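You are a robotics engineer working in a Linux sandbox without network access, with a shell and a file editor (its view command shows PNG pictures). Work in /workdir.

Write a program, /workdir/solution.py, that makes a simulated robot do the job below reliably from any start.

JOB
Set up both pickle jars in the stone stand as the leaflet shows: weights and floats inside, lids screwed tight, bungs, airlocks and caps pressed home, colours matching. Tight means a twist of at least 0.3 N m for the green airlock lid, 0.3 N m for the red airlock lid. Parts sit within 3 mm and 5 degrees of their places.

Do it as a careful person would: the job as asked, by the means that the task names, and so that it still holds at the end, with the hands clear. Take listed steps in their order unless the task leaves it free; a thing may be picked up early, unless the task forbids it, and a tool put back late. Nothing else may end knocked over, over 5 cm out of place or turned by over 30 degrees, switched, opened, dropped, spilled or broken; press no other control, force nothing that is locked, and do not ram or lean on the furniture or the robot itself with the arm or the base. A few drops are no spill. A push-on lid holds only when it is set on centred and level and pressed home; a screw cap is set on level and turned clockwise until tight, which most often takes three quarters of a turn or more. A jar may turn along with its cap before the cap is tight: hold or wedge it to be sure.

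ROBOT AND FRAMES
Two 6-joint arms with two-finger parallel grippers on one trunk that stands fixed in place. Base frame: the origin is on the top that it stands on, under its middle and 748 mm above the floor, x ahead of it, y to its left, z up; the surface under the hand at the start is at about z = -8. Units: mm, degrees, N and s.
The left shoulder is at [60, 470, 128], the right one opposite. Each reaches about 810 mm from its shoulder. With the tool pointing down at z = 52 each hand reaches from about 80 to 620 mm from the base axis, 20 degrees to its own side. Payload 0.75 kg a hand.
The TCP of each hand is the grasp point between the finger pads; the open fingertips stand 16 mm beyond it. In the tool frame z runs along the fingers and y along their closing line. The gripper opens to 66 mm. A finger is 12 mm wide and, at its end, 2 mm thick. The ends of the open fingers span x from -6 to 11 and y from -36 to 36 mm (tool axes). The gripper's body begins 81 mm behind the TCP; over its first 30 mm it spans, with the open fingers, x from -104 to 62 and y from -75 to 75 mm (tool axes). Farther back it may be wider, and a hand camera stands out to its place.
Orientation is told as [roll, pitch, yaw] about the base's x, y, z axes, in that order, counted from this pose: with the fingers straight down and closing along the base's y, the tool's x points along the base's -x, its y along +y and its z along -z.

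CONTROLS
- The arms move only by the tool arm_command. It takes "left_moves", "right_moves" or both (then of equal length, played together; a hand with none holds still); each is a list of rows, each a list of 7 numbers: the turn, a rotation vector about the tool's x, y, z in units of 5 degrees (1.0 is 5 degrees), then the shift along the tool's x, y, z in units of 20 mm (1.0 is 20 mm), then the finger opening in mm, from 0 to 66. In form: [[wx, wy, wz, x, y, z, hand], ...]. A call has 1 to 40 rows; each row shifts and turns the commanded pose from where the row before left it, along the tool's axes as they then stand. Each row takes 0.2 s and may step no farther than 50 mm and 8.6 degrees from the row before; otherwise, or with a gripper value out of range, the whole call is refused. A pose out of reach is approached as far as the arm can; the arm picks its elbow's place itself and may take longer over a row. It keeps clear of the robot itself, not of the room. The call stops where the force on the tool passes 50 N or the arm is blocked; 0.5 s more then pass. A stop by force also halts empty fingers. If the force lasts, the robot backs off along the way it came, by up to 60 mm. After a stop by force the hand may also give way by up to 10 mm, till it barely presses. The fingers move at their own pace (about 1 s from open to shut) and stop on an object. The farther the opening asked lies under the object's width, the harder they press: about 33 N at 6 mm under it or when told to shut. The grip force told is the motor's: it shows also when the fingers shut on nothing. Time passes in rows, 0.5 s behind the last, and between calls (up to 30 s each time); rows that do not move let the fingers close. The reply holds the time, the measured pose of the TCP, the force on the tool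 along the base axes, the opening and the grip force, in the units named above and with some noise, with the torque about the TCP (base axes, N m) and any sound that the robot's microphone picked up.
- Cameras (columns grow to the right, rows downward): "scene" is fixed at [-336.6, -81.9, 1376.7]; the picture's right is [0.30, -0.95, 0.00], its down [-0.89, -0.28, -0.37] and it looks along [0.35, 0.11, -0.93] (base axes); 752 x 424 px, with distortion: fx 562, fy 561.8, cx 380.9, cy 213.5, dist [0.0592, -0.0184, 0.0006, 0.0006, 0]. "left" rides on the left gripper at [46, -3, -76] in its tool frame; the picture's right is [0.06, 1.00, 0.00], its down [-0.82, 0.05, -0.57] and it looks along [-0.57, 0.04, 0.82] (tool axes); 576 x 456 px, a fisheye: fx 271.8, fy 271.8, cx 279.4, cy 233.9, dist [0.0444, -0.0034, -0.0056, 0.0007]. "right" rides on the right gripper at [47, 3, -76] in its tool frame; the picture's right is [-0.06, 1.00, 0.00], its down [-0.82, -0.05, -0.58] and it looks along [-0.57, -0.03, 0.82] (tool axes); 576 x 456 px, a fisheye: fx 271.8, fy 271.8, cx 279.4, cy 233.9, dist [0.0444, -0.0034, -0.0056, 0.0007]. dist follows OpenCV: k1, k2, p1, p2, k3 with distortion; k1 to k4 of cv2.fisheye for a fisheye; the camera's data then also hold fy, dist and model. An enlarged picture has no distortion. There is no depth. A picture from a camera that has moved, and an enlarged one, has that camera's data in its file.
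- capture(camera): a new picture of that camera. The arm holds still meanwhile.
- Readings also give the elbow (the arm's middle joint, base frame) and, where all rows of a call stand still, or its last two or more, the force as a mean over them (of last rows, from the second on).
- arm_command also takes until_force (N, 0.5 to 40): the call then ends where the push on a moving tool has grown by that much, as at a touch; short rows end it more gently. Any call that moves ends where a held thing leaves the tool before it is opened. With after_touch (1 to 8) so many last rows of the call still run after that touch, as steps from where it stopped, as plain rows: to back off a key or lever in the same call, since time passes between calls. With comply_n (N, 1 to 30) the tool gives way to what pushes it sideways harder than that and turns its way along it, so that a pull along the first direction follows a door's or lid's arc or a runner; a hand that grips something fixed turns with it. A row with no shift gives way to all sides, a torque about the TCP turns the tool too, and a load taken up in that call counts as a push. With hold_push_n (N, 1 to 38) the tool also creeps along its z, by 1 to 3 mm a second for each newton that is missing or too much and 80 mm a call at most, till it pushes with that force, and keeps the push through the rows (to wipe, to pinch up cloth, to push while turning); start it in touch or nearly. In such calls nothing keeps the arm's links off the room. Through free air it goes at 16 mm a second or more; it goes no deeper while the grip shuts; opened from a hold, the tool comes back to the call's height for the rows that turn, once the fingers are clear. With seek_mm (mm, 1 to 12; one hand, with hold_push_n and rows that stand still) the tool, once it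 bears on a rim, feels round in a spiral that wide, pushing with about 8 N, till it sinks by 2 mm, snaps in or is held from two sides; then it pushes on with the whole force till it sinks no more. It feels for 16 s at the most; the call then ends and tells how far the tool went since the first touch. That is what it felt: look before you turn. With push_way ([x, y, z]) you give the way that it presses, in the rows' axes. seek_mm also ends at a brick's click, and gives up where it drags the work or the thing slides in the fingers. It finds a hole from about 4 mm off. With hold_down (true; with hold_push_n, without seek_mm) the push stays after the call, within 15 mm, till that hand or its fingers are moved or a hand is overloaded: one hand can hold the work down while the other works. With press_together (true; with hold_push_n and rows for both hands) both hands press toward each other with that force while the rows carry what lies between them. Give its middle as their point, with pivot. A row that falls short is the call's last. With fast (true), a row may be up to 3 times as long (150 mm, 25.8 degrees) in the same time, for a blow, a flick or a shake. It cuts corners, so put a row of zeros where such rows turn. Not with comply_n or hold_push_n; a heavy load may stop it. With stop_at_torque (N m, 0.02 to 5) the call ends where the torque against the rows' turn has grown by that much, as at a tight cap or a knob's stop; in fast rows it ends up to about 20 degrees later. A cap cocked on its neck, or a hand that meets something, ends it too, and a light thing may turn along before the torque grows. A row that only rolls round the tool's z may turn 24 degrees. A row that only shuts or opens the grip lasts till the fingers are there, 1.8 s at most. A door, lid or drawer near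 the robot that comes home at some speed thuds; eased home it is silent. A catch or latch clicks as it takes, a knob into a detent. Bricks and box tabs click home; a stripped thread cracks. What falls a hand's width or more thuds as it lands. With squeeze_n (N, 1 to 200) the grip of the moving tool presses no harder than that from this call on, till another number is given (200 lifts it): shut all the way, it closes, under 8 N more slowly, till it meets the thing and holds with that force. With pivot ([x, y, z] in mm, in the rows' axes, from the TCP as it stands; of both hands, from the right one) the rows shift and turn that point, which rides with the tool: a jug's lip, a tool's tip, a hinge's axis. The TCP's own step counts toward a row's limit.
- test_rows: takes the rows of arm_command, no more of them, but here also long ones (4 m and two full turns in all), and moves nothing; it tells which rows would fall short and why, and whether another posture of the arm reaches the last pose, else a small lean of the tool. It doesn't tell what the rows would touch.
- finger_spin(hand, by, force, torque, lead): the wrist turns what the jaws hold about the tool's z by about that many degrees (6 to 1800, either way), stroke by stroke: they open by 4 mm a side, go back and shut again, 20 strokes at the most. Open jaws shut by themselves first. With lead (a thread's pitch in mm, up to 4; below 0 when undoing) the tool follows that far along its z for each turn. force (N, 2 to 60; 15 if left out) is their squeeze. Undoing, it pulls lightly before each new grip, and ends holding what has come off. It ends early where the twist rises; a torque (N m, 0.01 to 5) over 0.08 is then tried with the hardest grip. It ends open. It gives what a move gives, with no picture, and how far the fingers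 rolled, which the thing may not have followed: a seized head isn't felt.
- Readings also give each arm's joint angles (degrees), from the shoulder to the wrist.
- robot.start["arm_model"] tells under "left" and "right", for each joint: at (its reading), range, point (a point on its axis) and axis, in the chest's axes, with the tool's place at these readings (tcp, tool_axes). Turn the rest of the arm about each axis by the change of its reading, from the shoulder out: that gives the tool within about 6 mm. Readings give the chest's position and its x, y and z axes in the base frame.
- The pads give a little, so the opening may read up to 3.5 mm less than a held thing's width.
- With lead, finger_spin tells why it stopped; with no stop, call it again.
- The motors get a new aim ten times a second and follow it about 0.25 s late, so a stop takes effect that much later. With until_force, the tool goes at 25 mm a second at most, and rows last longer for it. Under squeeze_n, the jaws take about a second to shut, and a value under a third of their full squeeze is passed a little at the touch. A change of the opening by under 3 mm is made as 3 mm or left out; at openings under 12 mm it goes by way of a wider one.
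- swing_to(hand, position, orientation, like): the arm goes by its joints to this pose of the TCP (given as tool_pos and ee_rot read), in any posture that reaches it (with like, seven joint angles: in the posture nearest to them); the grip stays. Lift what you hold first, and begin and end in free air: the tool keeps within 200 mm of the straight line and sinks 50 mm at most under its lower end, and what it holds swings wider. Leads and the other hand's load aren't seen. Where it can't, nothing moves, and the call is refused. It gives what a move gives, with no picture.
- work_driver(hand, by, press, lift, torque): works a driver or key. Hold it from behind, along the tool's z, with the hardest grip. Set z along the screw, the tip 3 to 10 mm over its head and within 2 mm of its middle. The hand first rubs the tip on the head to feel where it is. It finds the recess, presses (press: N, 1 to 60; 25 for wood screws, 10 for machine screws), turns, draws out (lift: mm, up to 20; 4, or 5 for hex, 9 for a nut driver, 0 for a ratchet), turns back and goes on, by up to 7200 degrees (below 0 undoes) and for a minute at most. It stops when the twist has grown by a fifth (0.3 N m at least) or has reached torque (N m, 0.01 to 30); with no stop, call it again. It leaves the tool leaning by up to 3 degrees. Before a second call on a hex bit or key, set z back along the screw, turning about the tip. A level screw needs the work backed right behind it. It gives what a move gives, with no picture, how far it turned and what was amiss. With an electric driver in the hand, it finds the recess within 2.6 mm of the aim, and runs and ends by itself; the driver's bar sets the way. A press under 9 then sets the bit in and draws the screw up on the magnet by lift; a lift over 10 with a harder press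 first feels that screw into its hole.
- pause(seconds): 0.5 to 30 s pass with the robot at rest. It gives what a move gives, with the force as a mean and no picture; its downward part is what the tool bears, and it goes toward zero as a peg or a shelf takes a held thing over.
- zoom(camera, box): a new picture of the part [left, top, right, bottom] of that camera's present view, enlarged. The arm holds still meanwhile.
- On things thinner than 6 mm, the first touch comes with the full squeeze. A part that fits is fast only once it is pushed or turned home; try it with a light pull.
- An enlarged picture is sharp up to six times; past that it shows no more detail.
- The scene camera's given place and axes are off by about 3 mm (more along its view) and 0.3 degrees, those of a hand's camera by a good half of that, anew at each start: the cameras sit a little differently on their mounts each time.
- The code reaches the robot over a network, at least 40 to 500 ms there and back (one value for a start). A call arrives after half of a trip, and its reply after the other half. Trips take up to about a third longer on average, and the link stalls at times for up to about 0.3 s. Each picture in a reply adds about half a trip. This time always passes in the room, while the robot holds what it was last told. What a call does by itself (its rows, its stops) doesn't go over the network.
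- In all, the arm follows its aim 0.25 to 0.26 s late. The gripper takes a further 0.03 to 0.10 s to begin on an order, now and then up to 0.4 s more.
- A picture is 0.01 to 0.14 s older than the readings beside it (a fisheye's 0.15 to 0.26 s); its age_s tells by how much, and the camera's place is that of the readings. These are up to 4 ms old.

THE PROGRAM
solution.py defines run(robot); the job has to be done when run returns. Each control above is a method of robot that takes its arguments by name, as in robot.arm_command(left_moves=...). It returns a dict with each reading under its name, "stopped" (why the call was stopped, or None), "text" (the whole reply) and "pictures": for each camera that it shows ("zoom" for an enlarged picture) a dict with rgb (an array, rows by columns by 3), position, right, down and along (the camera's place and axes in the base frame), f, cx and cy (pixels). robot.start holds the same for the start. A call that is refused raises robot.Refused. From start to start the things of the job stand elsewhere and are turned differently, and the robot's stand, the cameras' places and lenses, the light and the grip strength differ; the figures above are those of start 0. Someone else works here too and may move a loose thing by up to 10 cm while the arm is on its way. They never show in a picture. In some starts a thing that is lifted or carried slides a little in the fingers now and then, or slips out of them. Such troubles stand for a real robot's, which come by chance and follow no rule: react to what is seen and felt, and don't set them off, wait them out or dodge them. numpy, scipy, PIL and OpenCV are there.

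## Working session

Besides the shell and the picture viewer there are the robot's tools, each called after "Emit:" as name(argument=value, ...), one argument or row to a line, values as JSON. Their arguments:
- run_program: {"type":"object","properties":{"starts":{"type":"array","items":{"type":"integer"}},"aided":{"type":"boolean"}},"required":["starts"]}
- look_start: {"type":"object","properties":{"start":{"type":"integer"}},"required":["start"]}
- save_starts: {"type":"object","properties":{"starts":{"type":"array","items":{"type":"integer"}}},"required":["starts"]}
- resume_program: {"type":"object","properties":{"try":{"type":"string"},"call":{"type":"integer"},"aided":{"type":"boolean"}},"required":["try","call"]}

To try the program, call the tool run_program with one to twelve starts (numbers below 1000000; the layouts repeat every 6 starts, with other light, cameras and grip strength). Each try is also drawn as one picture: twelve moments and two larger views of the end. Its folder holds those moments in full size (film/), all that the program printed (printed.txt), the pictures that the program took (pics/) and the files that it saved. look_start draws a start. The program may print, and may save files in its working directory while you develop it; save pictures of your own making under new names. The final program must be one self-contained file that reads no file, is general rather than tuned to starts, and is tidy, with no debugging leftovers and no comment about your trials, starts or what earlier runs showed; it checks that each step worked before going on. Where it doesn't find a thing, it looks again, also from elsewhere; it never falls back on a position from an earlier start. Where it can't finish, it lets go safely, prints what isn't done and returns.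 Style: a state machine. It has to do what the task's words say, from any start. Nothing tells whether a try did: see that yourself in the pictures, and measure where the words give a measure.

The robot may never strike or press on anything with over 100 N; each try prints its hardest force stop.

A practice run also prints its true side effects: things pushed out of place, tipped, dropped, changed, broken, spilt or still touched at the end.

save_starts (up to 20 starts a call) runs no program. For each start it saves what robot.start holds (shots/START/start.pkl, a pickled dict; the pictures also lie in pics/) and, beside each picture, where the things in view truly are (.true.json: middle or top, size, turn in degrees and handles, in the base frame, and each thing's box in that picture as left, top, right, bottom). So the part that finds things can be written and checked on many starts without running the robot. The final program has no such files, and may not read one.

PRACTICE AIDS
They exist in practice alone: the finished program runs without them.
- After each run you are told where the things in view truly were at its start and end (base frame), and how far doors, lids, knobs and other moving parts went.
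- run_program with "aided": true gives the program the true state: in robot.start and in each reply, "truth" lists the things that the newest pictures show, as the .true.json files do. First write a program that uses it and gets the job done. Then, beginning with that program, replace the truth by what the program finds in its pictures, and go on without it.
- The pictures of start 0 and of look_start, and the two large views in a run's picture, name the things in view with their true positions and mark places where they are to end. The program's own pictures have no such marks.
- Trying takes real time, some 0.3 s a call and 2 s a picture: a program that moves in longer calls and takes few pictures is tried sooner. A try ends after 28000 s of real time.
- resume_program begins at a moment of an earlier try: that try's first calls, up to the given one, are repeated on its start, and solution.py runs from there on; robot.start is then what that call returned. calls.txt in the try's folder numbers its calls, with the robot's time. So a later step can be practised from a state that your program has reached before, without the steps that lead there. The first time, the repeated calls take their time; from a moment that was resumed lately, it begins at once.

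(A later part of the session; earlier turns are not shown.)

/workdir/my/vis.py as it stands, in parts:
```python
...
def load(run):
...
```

```bash
cd /workdir && cat my/vis.py && cat my/kin.py && cat my/kin2.py && cat my/fr.py
```

```text
import numpy as np, cv2, pickle, glob, json
from scipy.spatial.transform import Rotation as Rot
from scipy.ndimage import map_coordinates
def rv(w): return cv2.Rodrigues(np.asarray(w,float))[0]
def rz(a): return rv([0,0,np.radians(a)])
class View:
    def __init__(s,p):
        s.rgb=p['rgb']; s.R=np.array([p['right'],p['down'],p['along']],float).T
        u,_,vt=np.linalg.svd(s.R); s.R=u@vt
        s.t=np.array(p['position'],float); s.R0=s.R.copy(); s.t0=s.t.copy()
        s.f=np.array([p['f'],p.get('fy',p['f'])]); s.c=np.array([p['cx'],p['cy']]); s.model=p.get('model'); s.k=p.get('dist')
        s._im=None
    @property
    def im(s):
        if s._im is None: s._im=cv2.GaussianBlur(s.rgb.astype(np.float32),(0,0),0.7)
        return s._im
    def proj(s,P):
        c=(P-s.t)@s.R; k=s.k
        if s.model=='fisheye':
            r=np.hypot(c[...,0],c[...,1])+1e-9; th=np.arctan2(r,c[...,2]); t2=th*th
            xy=c[...,:2]*(th*(1+t2*(k[0]+t2*(k[1]+t2*(k[2]+t2*k[3]))))/r)[...,None]
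            xy=np.where((th>1.25)[...,None],1e3,xy)
        else:
            xy=c[...,:2]/np.maximum(c[...,2:],1e-3)
            if s.model=='radial':
                x,y=xy[...,0],xy[...,1]; r2=np.minimum(x*x+y*y,2); g=1+r2*(k[0]+r2*(k[1]+r2*k[4]))
                xy=np.stack([x*g+2*k[2]*x*y+k[3]*(r2+2*x*x),y*g+k[2]*(r2+2*y*y)+2*k[3]*x*y],-1)
        return xy*s.f+s.c
    def jac(s,P):
        return np.stack([(s.proj(P+d*.05)-s.proj(P-d*.05))/.1 for d in np.eye(3)],-1)
    def inside(s,uv,m=3):
        h,w=s.rgb.shape[:2]
        ok=(uv[...,0]>m)&(uv[...,0]<w-1-m)&(uv[...,1]>m)&(uv[...,1]<h-1-m)
        if s.model=='fisheye': ok&=np.linalg.norm(uv-s.c,axis=-1)<285
        return ok
    def sample(s,uv,im=None):
        im=s.im if im is None else im
        sh=uv.shape[:-1]; u=uv.reshape(-1,2).astype(np.float32); n=len(u); pad=(-n)%256
        u=np.vstack([u,np.zeros((pad,2),np.float32)]).reshape(-1,256,2)
        o=cv2.remap(im,u,None,cv2.INTER_CUBIC,borderMode=cv2.BORDER_REPLICATE)
        return o.reshape(n+pad,-1)[:n].reshape(*sh,-1)
def load(run):
    log=pickle.load(open(run+'/log.pkl','rb'))
    files=sorted(glob.glob(run+'/pics/*.png'),key=lambda f:int(f.split('/')[-1].split('_')[0]))
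    files=[f for f in files if not f.split('/')[-1].startswith('000')]
    out=[]; last=log[0][2]; prev=last; k=0
    for n,kw,r in log[1:]:
        if 'left_tool_pos' in r: prev=last; last=r
        for c,p in r['pictures'].items():
            p=dict(p); p['rgb']=cv2.imread(files[k])[:,:,::-1].copy(); v=View(p); v.file=files[k]; k+=1
            v.hand=kw['camera']; v.read=last; v.prev=prev; v.truth=r.get('truth'); v.zoom=c=='zoom'; out.append(v)
    return log,out
import sys; sys.path.insert(0,'my')
from ba0 import *
from scipy.optimize import least_squares
np.set_printoptions(suppress=True,linewidth=200,precision=2)
V,B,D1=pickle.load(open('my/ba1.pkl','rb'))
S=pickle.load(open('runs/005_start2/log.pkl','rb'))[0][2]
def chain(h,q):
    m=S['arm_model'][h]; R=np.eye(3); t=np.zeros(3); ax=[];pt=[]
    for j in (0,1,3,4,5,6):
        a=np.array(m['axis'][j]);a/=np.linalg.norm(a);p=np.array(m['point'][j])+S['chest position']
        ax.append(R@a);pt.append(R@p+t)
        Rj=rv(a*np.radians(q[j]-m['at'][j])); t=t+R@(p-Rj@p); R=R@Rj
    return np.array(ax),np.array(pt),R@(np.array(m['tcp'])+S['chest position'])+t
for h in ('left','right'):
    F=[v for v in V if v.hand==h and not v.zoom]
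    print(h)
    for v in F:
        q=v.read[h+'_joint angles']; ax,pt,tcp=chain(h,q)
        J=np.vstack([np.cross(ax,v.t0-pt).T,ax.T]); e=np.r_[v.t-v.t0,Rot.from_matrix(v.R@v.R0.T).as_rotvec()]
        dq=np.degrees(np.linalg.solve(J,e)); Ji=np.linalg.inv(J)
        print(v.file[-13:-10],np.delete(q,2),'dq',dq,'sd',np.degrees(np.sqrt(np.diag(Ji@v.C@Ji.T))).max().round(2),np.sign(np.round((np.delete(q,2)-np.delete(v.prev[h+'_joint angles'],2))/2)).astype(int))
import sys; sys.path.insert(0,'my')
from ba0 import *
np.set_printoptions(suppress=True,linewidth=200,precision=2)
V,B,D1=pickle.load(open('my/ba1.pkl','rb'))
S=pickle.load(open('runs/005_start2/log.pkl','rb'))[0][2]
def chain(h,q):
    m=S['arm_model'][h]; R=np.eye(3); t=np.zeros(3); ax=[];pt=[];Rs=[]
    for j in (0,1,3,4,5,6):
        a=np.array(m['axis'][j]);a/=np.linalg.norm(a);p=np.array(m['point'][j])+S['chest position']
        ax.append(R@a);pt.append(R@p+t)
        Rj=rv(a*np.radians(q[j]-m['at'][j])); t=t+R@(p-Rj@p); R=R@Rj; Rs.append(R)
    return np.array(ax),np.array(pt),R@(np.array(m['tcp'])+S['chest position'])+t,Rs
def basis(v,h,groups):
    q=v.read[h+'_joint angles']; ax,pt,tcp,Rs=chain(h,q); c=v.t0; cols=[];sg=[];nm=[]
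    def rot(a,p): return np.r_[np.cross(a,c-p),a]*np.pi/180
    def tr(a): return np.r_[a,0,0,0]
    q6=np.delete(q,2)
    for j in range(6): cols.append(rot(ax[j],pt[j]));sg.append(3);nm.append(f'off{j+1}')
    if 'base' in groups:
        for i,a in enumerate(np.eye(3)): cols.append(tr(a));sg.append(3);nm.append('bt'+'xyz'[i])
        for i,a in enumerate(np.eye(3)[:2]): cols.append(rot(a,pt[0]));sg.append(1);nm.append('br'+'xyz'[i])
    if 'tool' in groups:
        for i in range(3): cols.append(tr(v.R0[:,i]));sg.append(1.5);nm.append(f'ct{i}')
        for i in range(3): cols.append(rot(v.R0[:,i],c));sg.append(.3);nm.append(f'cr{i}')
    if 'sag' in groups:
        for j in (1,2):
            tq=np.cross(pt[4]-pt[j],[0,0,-1])@ax[j]/300; cols.append(rot(ax[j],pt[j])*tq);sg.append(1);nm.append(f'sag{j+1}')
    if 'gain' in groups:
        for j in range(6): cols.append(rot(ax[j],pt[j])*(q6[j]-[70,-15,110,0,85,-15][j])/57);sg.append(1);nm.append(f'gain{j+1}')
    if 'link' in groups:
        for j in (0,1,2,3):
            for i in range(3): cols.append(tr(Rs[j][:,i]));sg.append(1);nm.append(f'lt{j}{i}')
            for i in range(3): cols.append(rot(Rs[j][:,i],pt[j]));sg.append(.3);nm.append(f'lr{j}{i}')
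    if 'lash' in groups:
        d=np.tanh((q6-np.delete(v.prev[h+'_joint angles'],2))/1)
        for j in range(6): cols.append(rot(ax[j],pt[j])*d[j]);sg.append(.5);nm.append(f'lash{j+1}')
    return np.array(cols).T,np.array(sg,float),nm
for h in ('left','right'):
  F=[v for v in V if v.hand==h and not v.zoom and v.file[-13:-10] not in ('023','026','121','/02')]
  for groups in ([],['base'],['tool'],['base','tool'],['base','tool','lash'],['base','tool','sag','lash'],['base','tool','gain','lash'],['base','tool','link','lash'],['base','tool','sag','gain','link','lash']):
    A=[];y=[];Ws=[]
    for v in F:
        J,sg,nm=basis(v,h,groups); e=np.r_[v.t-v.t0,Rot.from_matrix(v.R@v.R0.T).as_rotvec()]
        A.append(J);y.append(e);Ws.append(np.linalg.inv(v.C+np.diag(np.r_[[.3]*3,[.001]*3]**2)))
    H=np.diag(1/sg**2)+sum(a.T@W@a for a,W in zip(A,Ws)); x=np.linalg.solve(H,sum(a.T@W@e for a,W,e in zip(A,Ws,y)))
    r=np.array([e-a@x for a,e in zip(A,y)]); chi=np.mean([e@W@e for e,W in zip(r,Ws)]); 
    low=np.array([v.t[2]<290 for v in F])
    print(h,groups,'chi',chi.round(1),'rms',np.sqrt((r[low]**2).mean(0))*[1,1,1,57,57,57])
    if len(groups) in(3,6): print('    ',' '.join(f'{n}={a:.2f}' for n,a in zip(nm,x) if n[:2] not in('lt','lr')))
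import sys; sys.path.insert(0,'my')
from vis import *
from base import rpy
np.set_printoptions(suppress=True,linewidth=200,precision=2)
log=pickle.load(open(sys.argv[1]+'/log.pkl','rb')); S=log[0][2]
def chain(h,q):
    m=S['arm_model'][h]; R=np.eye(3); t=np.zeros(3); ax=[];pt=[]
    for k,j in enumerate((0,1,3,4,5,6)):
        a=np.array(m['axis'][j]);a/=np.linalg.norm(a);p=np.array(m['point'][j])+S['chest position']
        ax.append(R@a);pt.append(R@p+t)
        Rj=rv(a*np.radians(q[k]-m['at'][j])); t=t+R@(p-Rj@p); R=R@Rj
    return np.array(ax),np.array(pt),R@(np.array(m['tcp'])+S['chest position'])+t,R@np.array(m['tool_axes']).T
def ik(h,p,R,q):
    q=np.array(q,float)
    for _ in range(6):
        ax,pt,t,Rt=chain(h,q); J=np.vstack([np.cross(ax,t-pt).T,ax.T])
        q+=np.degrees(np.linalg.solve(J,np.r_[p-t,Rot.from_matrix(R@Rt.T).as_rotvec()]))
    return q
cmd={h:[np.array(S[h+'_tool_pos']),rpy([0,0,0])] for h in('left','right')}
qp={h:np.delete(S[h+'_joint angles'],2) for h in cmd}; qcp=dict(qp)
for n,kw,r in log[1:]:
    if n!='arm_command': continue
    for h in cmd:
        if h+'_moves' not in kw: continue
        for row in kw[h+'_moves']:
            cmd[h][0]=cmd[h][0]+cmd[h][1]@np.array(row[3:6])*20; cmd[h][1]=cmd[h][1]@rv(np.radians(np.array(row[:3])*5))
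        q=np.delete(r[h+'_joint angles'],2); qm=ik(h,np.array(r[h+'_tool_pos']),rpy(r[h+'_ee_rot']),q); qc=ik(h,*cmd[h],q)
        print(h[0],'dcmd',np.clip(qc-qcp[h],-9,9).round(1),'lag',qm-qc,'ik-q',abs(qm-q).max().round(2)); qp[h]=qm; qcp[h]=qc
        ax,pt,t,Rt=chain(h,qm); J=np.vstack([np.cross(ax,t-pt).T/1000,ax.T])
        tau=J.T@np.r_[r[h+'_contact_force'],r[h+'_ft_torque']]
        globals().setdefault('Z',[]).append((h,qm-qc,tau))
for h in ('left','right'):
    L=np.array([z[1] for z in Z if z[0]==h]);T=np.array([z[2] for z in Z if z[0]==h])
    for j in range(6):
        a=np.polyfit(np.radians(L[:,j]),T[:,j],1); print('K',h,j+1,a.round(2),'corr',np.corrcoef(L[:,j],T[:,j])[0,1].round(2),'tau range',T[:,j].min().round(2),T[:,j].max().round(2))
```

View /workdir/start0/pics/000_scene.png

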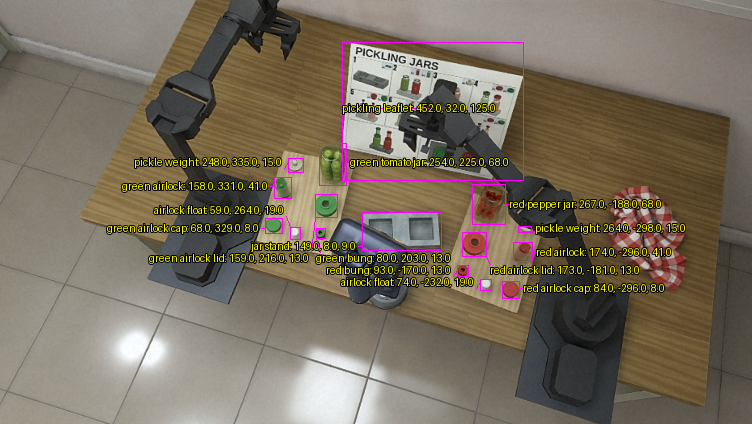

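```bash
cd /workdir && cat my/ba0.py my/ba1.py my/fing.py my/fing2.py my/mont.py; ls runs/005_start2/pics | grep png | tr '\n' ' '; ls runs/004_start2/pics | grep png | tr '\n' ' '; ls runs/003_start2/pics | grep png | tr '\n' ' '
```

```text
import sys; sys.path.insert(0,'my')
from vis import *
# geometry with named dims
D=dict(sx=97.6,sy=45.6,sh=34,pw=30.7,po=52,
 lid_r=29,lid_h=18,col_r=14,col_h=22,hole_r=9.5,
 bung_r=12.5,bung_h=20,bung_i=4.5,bung_ih=18.5,bung_lo=10,
 air_r=16.5,air_h=75,air_i=14,tube_r=3.5,tube_h=66,air_lo=20,
 fl_r=9,fl_h=34,fl_R=11,fl_H=32,cap_r=17.5,cap_h=12,cap_R=19.5,cap_H=10,
 w_r=19,w_h=11,k_r=5,k_h=26,jar_r=25,jar_i=22,jar_h=132)
RINGS={'lid':[('lid_r','lid_h'),('col_r','col_h'),('hole_r','col_h')],'bung':[('bung_r','bung_h'),('bung_i','bung_ih')],
 'airlock':[('air_r','air_h'),('air_i','air_h'),('tube_r','tube_h')],'float':[('fl_r','fl_h'),('fl_R','fl_H')],'cap':[('cap_r','cap_h'),('cap_R','cap_H')],
 'weight':[('w_r','w_h'),('k_r','k_h')],'jar':[]}
SOL={'lid':[(29,0,17),(13,0,22)],'bung':[(12.5,0,20)],'airlock':[(16.5,20,75)],'float':[(11,0,32)],'cap':[(19.5,0,10.5)],'weight':[(19,0,10),(6.5,0,25)],'jar':[(36,0,132)],'post':[(50,0,80),(30,0,700)]}
class Body:
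    def __init__(s,kind,p,yaw): s.kind=kind; s.p=np.array(p,float); s.yaw=yaw; s.p0=s.p.copy()
def bodies(truth):
    B=[]
    for t in truth:
        n=t['name']; k=n.split()[-1]
        if k in RINGS or k=='stand':
            z=t['foot_top_z'][0]-{'bung':1,'airlock':2}.get(k,0)
            B.append(Body(k,[*t['centre'][:2],z],t['yaw'])); B[-1].name=n
    return B
def pts(b,D,fine):
    P=[];T=[];tag=[]
    if b.kind=='stand':
        for (cx,hx,hy,tg) in ((0,D['sx'],D['sy'],'outer'),(D['po'],D['pw'],D['pw'],'pocket'),(-D['po'],D['pw'],D['pw'],'pocket')):
            for sg in (1,-1):
                n=24 if tg=='outer' else 10
                a=np.linspace(-.88,.88,n)
                P.append(np.c_[cx+a*hx,0*a+sg*hy,0*a+D['sh']]);T.append(np.tile([-sg,0,0],(n,1)));tag+=[tg]*n
                a=np.linspace(-.85,.85,10)
                P.append(np.c_[cx+0*a+sg*hx,a*hy,0*a+D['sh']]);T.append(np.tile([0,sg,0],(10,1)));tag+=[tg]*10
    else:
        for i,(r,h) in enumerate(RINGS[b.kind]):
            if not fine and (b.kind,i) not in (('lid',0),('cap',1),('bung',0),('weight',0),('float',1)): continue
            n=48 if fine else 24
            a=np.arange(n)*2*np.pi/n
            P.append(np.c_[D[r]*np.cos(a),D[r]*np.sin(a),0*a+D[h]]);T.append(np.c_[-np.sin(a),np.cos(a),0*a]);tag+=[r]*n
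    if not P: return np.zeros((0,3)),np.zeros((0,3)),np.array([])
    R=rz(b.yaw)
    return np.vstack(P)@R.T+b.p,np.vstack(T)@R.T,np.array(tag)
def hidden(P,c,B,me):
    d=c-P; hid=np.zeros(len(P),bool)
    for b in B+[Body('post',[0,0,0],0)]:
        for r,z0,z1 in SOL.get(b.kind,[]):
            if b is me and b.kind!='weight': continue
            t0=np.maximum((z0+b.p[2]-P[:,2])/d[:,2],0.002); t1=np.minimum((z1+b.p[2]-P[:,2])/d[:,2],1)
            q=P[:,:2]-b.p[:2]; t=np.clip(-(q*d[:,:2]).sum(1)/(d[:,:2]**2).sum(1),t0,t1)
            hid|=(t1>t0+.01)&(np.linalg.norm(q+t[:,None]*d[:,:2],axis=1)<r+(1.5 if b is not me else -.5))
    return hid
def measure(v,b,B,L):
    fine=v.zoom and np.linalg.norm(b.p-v.t)<330
    P,T,tag=pts(b,D,fine)
    if not len(P): return None
    uv=v.proj(P); ok=v.inside(uv,L+2)&~hidden(P,v.t,B,b)
    if not fine and b.kind!='stand':   # far-side silhouette only where wall is seen
        out=np.cross(T,[0,0,1]); d=v.t-P; d/=np.linalg.norm(d,axis=1)[:,None]
        ok&=(out*d).sum(1)<0.02
    ok&=np.linalg.norm(P-v.t,axis=1)<520
    if ok.sum()<4: return None
    idx=np.where(ok)[0]; P,T,uv=P[ok],T[ok],uv[ok]
    J=v.jac(P); t=np.einsum('nij,nj->ni',J,T); t/=np.linalg.norm(t,axis=1)[:,None]; n=np.c_[t[:,1],-t[:,0]]
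    s=np.arange(-L-1,L+1.01,.5)
    prof=sum(v.sample(uv[:,None]+s[None,:,None]*n[:,None]+o*t[:,None]) for o in (-1.5,0,1.5))/3
    g=np.linalg.norm(prof[:,2:]-prof[:,:-2],axis=2); ss=s[1:-1]
    pk=(g[:,1:-1]>=g[:,:-2])&(g[:,1:-1]>g[:,2:]); sc=np.where(pk,np.sqrt(g[:,1:-1])*np.exp(-.5*(ss[1:-1]/(L*.7))**2),0)
    k=sc.argmax(1)+1; a=np.arange(len(P)); y0,y1,y2=g[a,k-1],g[a,k],g[a,k+1]
    off=ss[k]+.25*(y0-y2)/np.minimum(y0-2*y1+y2,-1e-6)
    good=(sc.max(1)>0)&(y1>3)&(prof.max(2).min(1)>(42 if b.kind=='stand' or not fine else 0))
    return dict(b=b,v=v,fine=fine,idx=idx[good],m=(uv+off[:,None]*n)[good],n=n[good],tag=tag[idx[good]])
def coarse(v,B):
    best=None; im=v.im; sm=im.sum(2)+30
    ch={'green':(im[...,1]-np.maximum(im[...,0],im[...,2]))/sm,'red':(im[...,0]-im[...,1])/sm-.17}
    ch={k:cv2.GaussianBlur(np.clip(c*10,0,1),(0,0),1) for k,c in ch.items()}
    ch['grey']=cv2.GaussianBlur(((abs(im[...,0]-im[...,2])/sm<.05)&(sm>250)).astype(np.float32),(0,0),1)
    PP={k:[] for k in ch}
    a=np.arange(12)*np.pi/6
    for b in B:
        if b.kind in('lid','cap','bung'):
            r,h=RINGS[b.kind][0]; PP[b.name.split()[0]].append(b.p+np.c_[D[r]*.8*np.cos(a),D[r]*.8*np.sin(a),0*a+D[h]])
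        if b.kind=='stand':
            P,_,tag=pts(b,dict(D,sx=92,sy=40),0); PP['grey'].append(P[tag=='outer'][::2])
    PP={k:np.vstack(p) for k,p in PP.items()}
    R=v.R.copy(); c=np.zeros(3)
    for st in (1.5,.6,.3):
        res=[]
        for w in np.stack(np.meshgrid(*[np.arange(-4,5) if st>1 else np.arange(-2,3)]*3),-1).reshape(-1,3)*st+c:
            v.R=rv(np.radians(w))@R; sc=0
            for k in ch:
                uv=v.proj(PP[k]); ok=v.inside(uv); u=uv[ok].round().astype(int); sc+=ch[k][u[:,1],u[:,0]].sum()
            res.append((sc-.05*w@w,tuple(w)))
        c=np.array(max(res)[1])
    v.R=rv(np.radians(c))@R
def solve(V,B,M,free_b=True,dims=(),c=1.0):
    nv=len(V); nb=len(B); N=6*nv+4*nb+len(dims); vi={id(v):i for i,v in enumerate(V)}; bi={id(b):i for i,b in enumerate(B)}
    H=np.zeros((N,N)); g=np.zeros(N); allr=[]
    for m in M:
        v,b=m['v'],m['b']
        if not len(m['idx']): continue
        P=pts(b,D,m['fine'])[0][m['idx']]; r=((v.proj(P)-m['m'])*m['n']).sum(1); G=np.einsum('ni,nij->nj',m['n'],v.jac(P)); m['r']=r
        J=[-G,-np.cross(P-v.t,G),G,np.cross(P-b.p,G)[:,2:]*np.pi/180]; ix=list(range(6*vi[id(v)],6*vi[id(v)]+6))+list(range(6*nv+4*bi[id(b)],6*nv+4*bi[id(b)]+4))
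        if m['fine']:
            for k,d in enumerate(dims):
                dP=pts(b,dict(D,**{d:D[d]+1}),True)[0][m['idx']]-P
                if abs(dP).max()>0: J.append((G*dP).sum(1)[:,None]); ix.append(6*nv+4*nb+k)
        J=np.hstack(J); w=1/(1+(r/c)**2)**2/(.7**2)
        H[np.ix_(ix,ix)]+=J.T@(J*w[:,None]); g[ix]+=J.T@(w*r); allr.append(r)
    for i,v in enumerate(V):
        e=np.r_[v.t-v.t0,Rot.from_matrix(v.R@v.R0.T).as_rotvec()]; W=np.diag(1/np.r_[[15]*3,[.08]*3]**2); sl=slice(6*i,6*i+6)
        par=getattr(v,'parent',None)
        if par is not None:
            j=vi[id(par)]; s2=slice(6*j,6*j+6); e2=np.r_[par.t-par.t0,Rot.from_matrix(par.R@par.R0.T).as_rotvec()]; W=np.diag(1/np.r_[[.05]*3,[.0003]*3]**2)
            H[sl,sl]+=W;H[s2,s2]+=W;H[sl,s2]-=W;H[s2,sl]-=W; g[sl]+=W@(e-e2); g[s2]-=W@(e-e2)
        else: H[sl,sl]+=W; g[sl]+=W@e
    for i,b in enumerate(B):
        k=6*nv+4*i; sg=np.array([.3,.3,.02,1]) if free_b else np.full(4,1e-4)
        H[k:k+4,k:k+4]+=np.diag(1/sg**2); g[k:k+3]+=(b.p-b.p0)/sg[:3]**2
    for k in range(len(dims)): H[-1-k,-1-k]+=.3
    x=-np.linalg.solve(H,g)
    for i,v in enumerate(V): v.t=v.t+x[6*i:6*i+3]; v.R=rv(x[6*i+3:6*i+6])@v.R
    for i,b in enumerate(B): b.p=b.p+x[6*nv+4*i:6*nv+4*i+3]; b.yaw+=x[6*nv+4*i+3]
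    for k,d in enumerate(dims): D[d]+=x[6*nv+4*nb+k]
    C=np.linalg.inv(H)
    for i,v in enumerate(V): v.C=C[6*i:6*i+6,6*i:6*i+6]
    return np.median(abs(np.concatenate(allr))) if allr else 9
def allm(V,B,L): return [m for v in V for b in B for m in [measure(v,b,B,L*(2 if v.zoom else 1))] if m]
def draw(v,B,sc=1):
    im=cv2.resize(v.rgb[:,:,::-1],None,fx=sc,fy=sc,interpolation=cv2.INTER_CUBIC)
    for b in B:
        P=pts(b,D,True)[0]
        if len(P):
            uv=v.proj(P)
            for u in uv[v.inside(uv)]: cv2.circle(im,tuple(((u+.5)*sc-.5).round().astype(int)),1,(255,0,255),-1)
    return im
if __name__=='__main__':
    run=sys.argv[1]
    log,V=load(run); B=bodies(log[0][2]['truth'])
    F=[v for v in V if not v.zoom]
    for v in F:
        coarse(v,B)
        for L in (7,5,3,2):
            M=allm([v],B,L)
            for _ in range(3): e=solve([v],B,M,False,c=L/2.5)
        print(v.file[-14:],(v.t-v.t0).round(1),np.degrees(Rot.from_matrix(v.R@v.R0.T).as_rotvec()).round(2),round(e,2),sum(len(m['idx']) for m in M))
    for a,v in zip(V,V[1:]):
        if v.zoom: v.parent=a; v.t=v.t0+a.t-a.t0; v.R=a.R@a.R0.T@v.R0
    pickle.dump((V,B),open('my/ba.pkl','wb'))
import sys; sys.path.insert(0,'my')
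from ba0 import *
V,B=pickle.load(open('my/ba.pkl','rb'))
V=[v for v in V if v.file[-13:-10] not in('101','146')]
A=[b for b in B if b.kind=='airlock']; RINGS['airlock']=[]
for L in (3,2):
    M=allm(V,B,L)
    for _ in range(3): e=solve(V,B,M,True,c=L/2.5)
    print(e)
dims=['sx','sy','pw','po','lid_h','col_r','hole_r','bung_r','bung_i','bung_ih','fl_r','fl_H','cap_r','cap_H','w_h','k_r']
for L in (4,3,2,1.5):
    M=allm(V,B,L)
    for _ in range(3): e=solve(V,B,M,True,dims,c=L/2)
print(e,{k:round(float(D[k]),2) for k in dims})
for b in B: print(b.name,(b.p).round(2),round(b.yaw,2))
pickle.dump((V,B,D),open('my/ba1.pkl','wb'))
import sys; sys.path.insert(0,'my')
from vis import *
from base import rpy
from scipy.optimize import least_squares
np.set_printoptions(suppress=True,linewidth=200,precision=2)
log,V=load('runs/006_start2')
Z=[v for v in V if v.zoom]; F=[v for v in V if not v.zoom]
def tri(obs,VV):
    def f(X):
        r=[]
        for k,s,uv in obs:
            v=VV[k]; p=np.array(v.read['left_tool_pos']); R=rpy(v.read['left_ee_rot']); o=v.read['left_opening']
            r+=list(v.proj(p+R@np.array([X[0],X[3]*(len(set(a[1] for a in obs))>1)+s*(o/2+X[1]),X[2]]))-uv)
        return r
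    r=least_squares(f,[0,0,0,0.]); return r.x,np.abs(r.fun).max()
print([v.read['left_opening'] for v in Z])
print('A',tri([(0,-1,(75,193)),(1,-1,(124,196)),(2,-1,(169,198)),(3,-1,(215,201)),(0,1,(472,217)),(3,1,(335,209))],Z))
print('B',tri([(0,-1,(82,248)),(1,-1,(129,250)),(2,-1,(172,252)),(3,-1,(215,255)),(0,1,(458,269)),(3,1,(329,262))],Z))
print('C',tri([(0,-1,(35,278)),(1,-1,(89,282)),(2,-1,(141,285)),(3,-1,(192,287)),(0,1,(506,304)),(3,1,(353,297))],Z))
v=V[0]; p=np.array(v.read['left_tool_pos']); R=rpy(v.read['left_ee_rot']); print((v.t-p)@R, (R.T@v.R).T)
im=[cv2.resize((255*(v.rgb[:,:,::-1]/255.)**.55).astype(np.uint8),None,fx=1.5,fy=1.5,interpolation=cv2.INTER_CUBIC) for v in (F[0],F[2],F[3],F[4])]
cv2.imwrite('my/m.png',np.vstack([np.hstack(im[:2]),np.hstack(im[2:])]))
import sys; sys.path.insert(0,'my')
from vis import *
from base import rpy
from scipy.optimize import least_squares
np.set_printoptions(suppress=True,linewidth=200,precision=2)
log,V=load('runs/006_start2')
Z=[v for v in V if v.zoom]; F=[v for v in V if not v.zoom]
def loc(v,h,read):
    p=np.array(read[h+'_tool_pos']); R=rpy(read[h+'_ee_rot']); v.t=(v.t-p)@R; v.R=R.T@v.R; v.o=read[h+'_opening']
for v in V: loc(v,'left',v.read)
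def W(X,s,o,y0=.6): return np.array([X[0],y0+s*(o/2+X[1]),X[2]])
px=lambda u:(np.array(u)+.5)/1.5-.5
obs=[(0,-1,(190,592)),(2,-1,(276,602)),(3,-1,(313,610)),(0,1,(625,606)),(2,1,(547,613)),(3,1,(510,617))]
r=least_squares(lambda X:np.concatenate([F[k].proj(W(X,s,F[k].o))-px(u) for k,s,u in obs]),[0,0,-50.]); print('D',r.x,abs(r.fun).max())
obs=[(0,-1,(63,321)),(3,-1,(205,316)),(4,-1,(296,315)),(0,1,(768,358)),(3,1,(645,344))]
A=np.array([9,1.5,17])
def f(X):
    E=np.array([X[0],X[1],-30]); return np.concatenate([F[k].proj(W(A+(E-A)*X[2+i],s,F[k].o))-px(u) for i,(k,s,u) in enumerate(obs)])
r=least_squares(f,[12,20,1,1,1,1,1.]); print('E',r.x,abs(r.fun).max())
import sys, cv2, numpy as np
# mont.py out cols scale files...
out,cols,scale=sys.argv[1],int(sys.argv[2]),float(sys.argv[3])
ims=[]
for f in sys.argv[4:]:
    im=cv2.imread(f); im=cv2.resize(im,None,fx=scale,fy=scale,interpolation=cv2.INTER_AREA if scale<1 else cv2.INTER_CUBIC)
    cv2.putText(im,f.split('/')[-1][:-4],(4,14),0,0.5,(0,255,255),1)
    ims.append(im)
H=max(i.shape[0] for i in ims);W=max(i.shape[1] for i in ims)
rows=(len(ims)+cols-1)//cols
M=np.zeros((rows*H,cols*W,3),np.uint8)
for k,im in enumerate(ims): M[k//cols*H:k//cols*H+im.shape[0],k%cols*W:k%cols*W+im.shape[1]]=im
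cv2.imwrite(out,M)
000_left.png 000_right.png 000_scene.png 005_left.png 007_left.png 009_left.png 012_left.png 014_left.png 016_left.png 019_left.png 021_left.png 023_left.png 026_left.png 028_left.png 029_zoom.png 031_left.png 032_zoom.png 034_left.png 037_left.png 039_left.png 041_left.png 044_left.png 046_left.png 048_left.png 051_left.png 053_left.png 054_zoom.png 056_left.png 057_zoom.png 060_left.png 061_zoom.png 063_left.png 064_zoom.png 066_left.png 067_zoom.png 069_left.png 070_zoom.png 073_left.png 074_zoom.png 076_left.png 077_zoom.png 079_left.png 080_zoom.png 083_left.png 084_zoom.png 086_left.png 087_zoom.png 089_left.png 090_zoom.png 093_left.png 094_zoom.png 096_left.png 097_zoom.png 101_right.png 103_right.png 105_right.png 108_right.png 110_right.png 112_right.png 115_right.png 117_right.png 119_right.png 121_right.png 124_right.png 125_zoom.png 127_right.png 128_zoom.png 130_right.png 132_right.png 135_right.png 137_right.png 140_right.png 142_right.png 144_right.png 146_right.png 149_right.png 150_zoom.png 152_right.png 153_zoom.png 156_right.png 157_zoom.png 159_right.png 160_zoom.png 162_right.png 163_zoom.png 165_right.png 166_zoom.png 169_right.png 170_zoom.png 172_right.png 173_zoom.png 175_right.png 176_zoom.png 178_right.png 179_zoom.png 182_right.png 183_zoom.png 185_right.png 186_zoom.png 188_right.png 189_zoom.png 191_right.png 192_zoom.png 000_left.png 000_right.png 000_scene.png 004_left.png 007_left.png 008_zoom.png 009_zoom.png 010_zoom.png 032_left.png 033_scene.png 000_left.png 000_right.png 000_scene.png 001_zoom.png 002_zoom.png 003_zoom.png 004_zoom.png 005_zoom.png 006_zoom.png 007_zoom.png 008_zoom.png 009_zoom.png 010_zoom.png 011_zoom.png 
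```

```bash
cd /workdir && cat my/e2.py my/e3.py; python3 -c "
import pickle
s=pickle.load(open('shots/0/start.pkl','rb'))
print(s['arm_model']); print({k:{a:b for a,b in v.items() if a!='rgb'} for k,v in s['pictures'].items()})
"
```

```text
def aim(b,h,P,half):
    "zoom at world point with half-size in px"
    pic=b.pic
    v=np.array(P)-pic['position']; c=np.array([v@pic['right'],v@pic['down'],v@pic['along']])
    r=np.hypot(c[0],c[1]); th=np.arctan2(r,c[2]); k=pic['dist']
    td=th*(1+k[0]*th**2+k[1]*th**4+k[2]*th**6+k[3]*th**8)
    u=pic['cx']+pic['f']*td*c[0]/r; w=pic['cy']+pic['f']*td*c[1]/r
    box=[int(max(0,u-half)),int(max(0,w-half)),int(min(576,u+half)),int(min(456,w+half))]
    try: b.call('zoom',camera=h,box=box)
    except Exception as e: print(e)
def run(robot):
    b=Rob(robot); rng=np.random.default_rng(0)
    T={}
    for t in robot.start['truth']:
        T.setdefault(t['name'],[]).append(np.array(t['centre']))
    for h,s in (('left',1),('right',-1)):
        b.go(h,[250,s*400,280],[0,0,0])
    for h,s in (('left',1),('right',-1)):
        k=0
        for z in (270,195):
            for y,xs in ((330,(240,150,60)),(230,(60,150,240)),(130,(240,130)),(50,(170,230))) [::(1 if z>200 else -1)]:
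                for x in xs[::(1 if z>200 else -1)]:
                    k+=1
                    r=[0,0,-90*s] if k%2 else [rng.uniform(-8,8),rng.uniform(-8,8),-90*s+rng.uniform(-40,40)]
                    b.go(h,[x,s*y,z],r,step=35,tail=2)
                    b.pic=b.call('capture',camera=h)['pictures'][h]
                    if z<200 and y==50: aim(b,h,T['jar stand'][0],110)
        col='green' if s>0 else 'red'
        for n,z in ((col+' airlock',130),(col+' airlock cap',110),('airlock float',110),(col+' bung',110),(col+' airlock lid',175),('pickle weight',175),('green tomato jar' if s>0 else 'red pepper jar',190)):
            P=[p for p in T[n] if p[1]*s>0][0]
            for dy in (0,70):
                if abs(P[1])+dy>350: dy=350-abs(P[1])
                b.go(h,[P[0],P[1]+s*dy,max(z,120)],[0,0,-90*s],tail=2)
                b.pic=b.call('capture',camera=h)['pictures'][h]
                aim(b,h,P,130 if 'jar' in n else 60)
        b.go(h,[250,s*400,280],[0,0,0])
    save()
def run(robot):
    b=Rob(robot); h='left'
    for k in b.cmd: b.cmd[k]=(b.cmd[k][0],rpy([0,0,0]))
    Z=lambda n,op=None:[[0,0,0,0,0,0,float(b.open[h] if op is None else op)]]*n
    def C(**kw):
        r=b.call('arm_command',**kw); b.show(h,r)
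        print('      ',[l for l in r['text'].split('\n') if not l.startswith(('right','chest','left_tool','left_ee','left_contact','left_ft','left_op','left_grasp','left_elb','clock','left joints'))]); return r
    b.go(h,[255,350,200],[0,0,-90])
    for op in (66,50,35,20,0):
        b.go(h,[255,350,200],op=op,tail=4)
        b.call('capture',camera=h); b.call('zoom',camera=h,box=[170,100,400,330])
    b.go(h,[255,70,200]); b.go(h,[255,70,40],tail=2)
    print('until force')
    rows=b.rows(h,np.array([255,70,-10.]),b.cmd[h][1],step=3)
    C(left_moves=rows,until_force=5)
    C(left_moves=Z(3))
    print('plain pushes')
    for i in range(4): C(left_moves=[[0,0,0,0,0,.2,0.]]+Z(2))
    for i in range(4): C(left_moves=[[0,0,0,0,0,-.2,0.]]+Z(2))
    C(left_moves=[[0,0,0,0,0,-.5,0.]]+Z(2))
    print('hold push')
    C(left_moves=Z(10),hold_push_n=10)
    C(left_moves=Z(3))
    C(left_moves=Z(15),hold_push_n=30,hold_down=True)
    b.call('capture',camera=h)
    r=b.call('pause',seconds=1); b.show(h,r)
    C(left_moves=[[0,0,0,0,0,-.5,0.]]+Z(2))
    C(left_moves=[[0,0,0,0,0,-.5,0.]]+Z(2))
    C(left_moves=Z(15),hold_push_n=30)
    C(left_moves=Z(3))
    C(left_moves=[[0,0,0,0,0,-.5,0.]]+Z(2))
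    print('seek')
    C(left_moves=Z(5),hold_push_n=15,seek_mm=4)
    C(left_moves=Z(3))
    C(left_moves=[[0,0,0,0,0,-.5,0.]]+Z(2))
    C(left_moves=[[0,0,0,0,0,-1,0.]]*8)
    save()
{'left': {'at': [9.28, -0.52, 0.0, 83.29, 0.07, 97.9, 9.24], 'range': [[-175.0, 175.0], [-104.0, 70.0], [0.0, 0.0], [2.0, 178.0], [-175.0, 175.0], [-105.0, 126.0], [-175.0, 175.0]], 'point': [[60.0, 470.0, -48.0], [60.0, 470.0, 0.0], [60.0, 470.0, 0.0], [116.1, 460.8, 300.6], [311.9, 428.9, 325.7], [409.8, 412.9, 338.3], [408.6, 412.9, 233.6]], 'axis': [[0.0, 0.0, -1.0], [0.1612, 0.9869, 0.0], [0.0, 0.0, 0.0], [0.1612, 0.9869, 0.0], [-0.9791, 0.1599, -0.1258], [0.1613, 0.9869, -0.0012], [0.0118, -0.0007, 0.9999]], 'slides': [False, False, False, False, False, False, False], 'tcp': [407.6, 413.0, 138.6], 'tool_axes': [[-0.9999, 0.0, 0.011], [0.0, 1.0, 0.0007], [-0.011, 0.0007, -0.9999]]}, 'right': {'at': [63.54, 37.99, 0.0, 35.91, 0.03, 107.17, 63.47], 'range': [[-175.0, 175.0], [-104.0, 70.0], [0.0, 0.0], [2.0, 178.0], [-175.0, 175.0], [-105.0, 126.0], [-175.0, 175.0]], 'point': [[60.0, -470.0, -48.0], [60.0, -470.0, 0.0], [60.0, -470.0, 0.0], [163.2, -262.7, 199.8], [248.8, -90.7, 255.3], [291.6, -4.7, 283.0], [290.7, -6.4, 178.3]], 'axis': [[0.0, 0.0, 1.0], [-0.8952, 0.4456, 0.0], [0.0, 0.0, 0.0], [-0.8952, 0.4456, 0.0], [0.4281, 0.8601, 0.2774], [-0.8953, 0.4455, 0.0005], [-0.0087, -0.0164, -0.9998]], 'slides': [False, False, False, False, False, False, False], 'tcp': [290.0, -7.9, 83.3], 'tool_axes': [[-1.0, -0.0004, 0.008], [-0.0006, 0.9999, -0.0164], [-0.008, -0.0164, -0.9998]]}}
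{'scene': {'position': array([-336.6,  -81.9, 1376.7]), 'right': array([ 0.2994, -0.9541,  0.    ]), 'down': array([-0.8879, -0.2786, -0.3662]), 'along': array([ 0.3494,  0.1096, -0.9305]), 'f': 562.0, 'cx': 380.9, 'cy': 213.5, 'fy': 561.8, 'dist': array([ 0.0592, -0.0184,  0.0006,  0.0006,  0.    ]), 'model': 'radial', 'age_s': 0.09}, 'right': {'position': array([243.9,  -4.2, 287.6]), 'right': array([ 0.0589,  0.9981, -0.0162]), 'down': array([ 0.8213, -0.0392,  0.5691]), 'along': array([ 0.5675, -0.0467, -0.8221]), 'f': 271.8, 'cx': 279.4, 'cy': 233.9, 'fy': 271.8, 'dist': array([ 0.0444, -0.0034, -0.0056,  0.0007]), 'model': 'fisheye', 'age_s': 0.158}, 'left': {'position': array([361. , 410.5, 343.4]), 'right': array([-0.0602,  0.9982,  0.0022]), 'down': array([0.823 , 0.0484, 0.566 ]), 'along': array([ 0.5648,  0.036 , -0.8244]), 'f': 271.8, 'cx': 279.4, 'cy': 233.9, 'fy': 271.8, 'dist': array([ 0.0444, -0.0034, -0.0056,  0.0007]), 'model': 'fisheye', 'age_s': 0.223}}
```

```bash
cd /workdir && P=runs/005_start2/pics; python3 my/mont.py my/m.png 3 1 $P/007_left.png $P/028_left.png $P/029_zoom.png $P/060_left.png $P/061_zoom.png $P/083_left.png $P/084_zoom.png $P/093_left.png $P/094_zoom.png
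```

```text
(no output)
```

View /workdir/my/m.png

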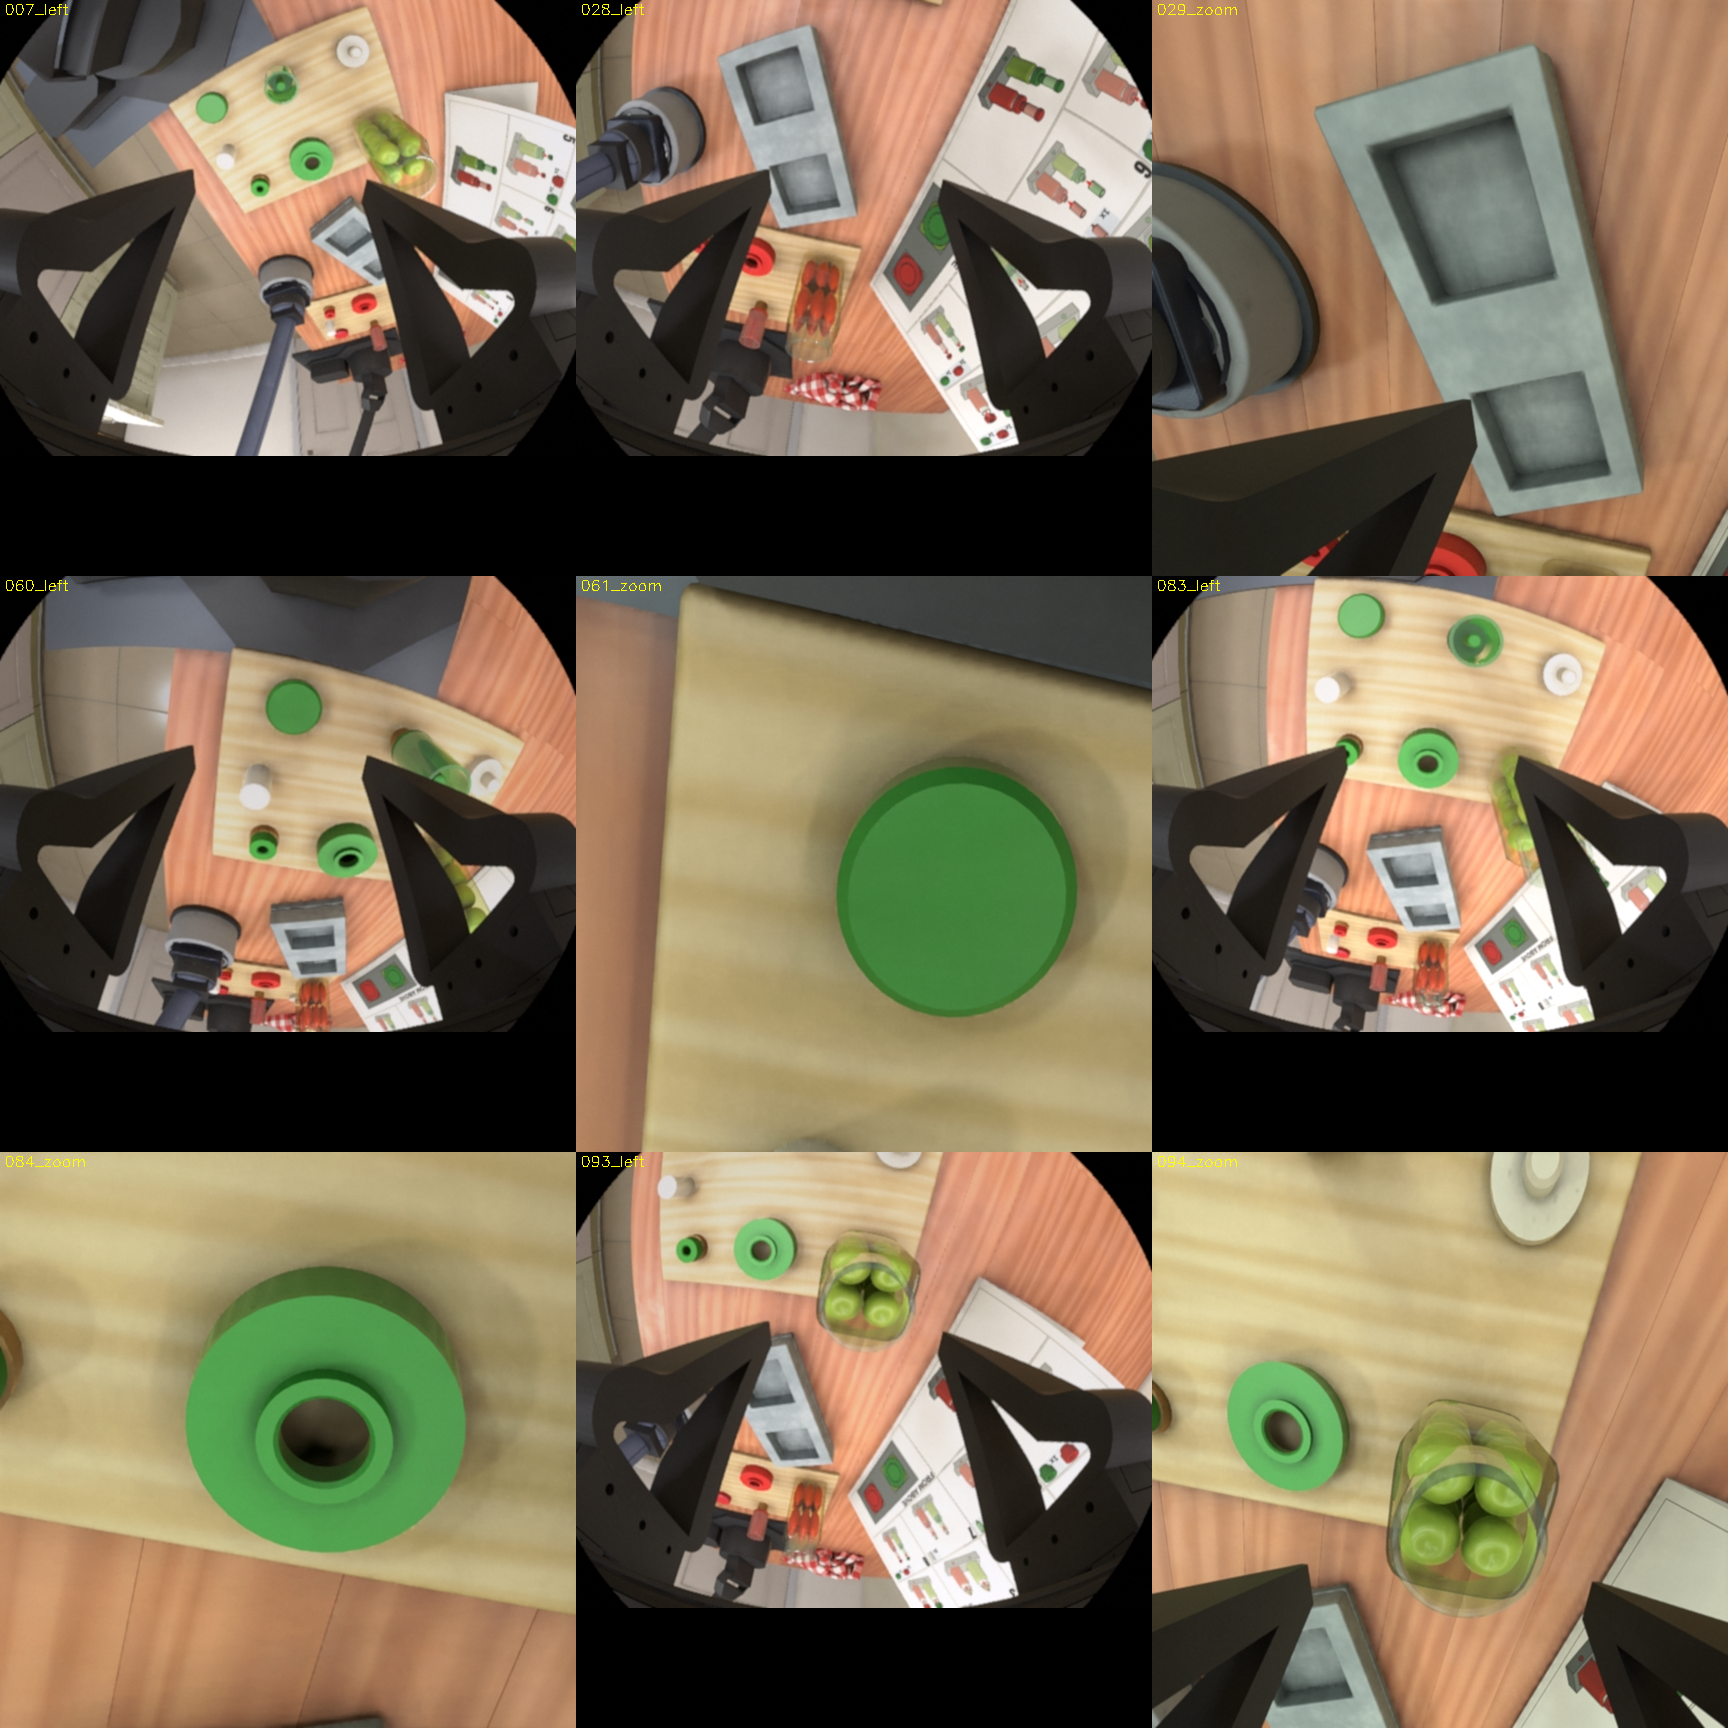

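```bash
cd /workdir && P=runs/003_start2/pics; python3 my/mont.py my/m.png 2 1 $P/001_zoom.png $P/002_zoom.png $P/003_zoom.png $P/004_zoom.png $P/005_zoom.png $P/006_zoom.png runs/004_start2/pics/008_zoom.png runs/004_start2/pics/009_zoom.png
```

```text
(no output)
```

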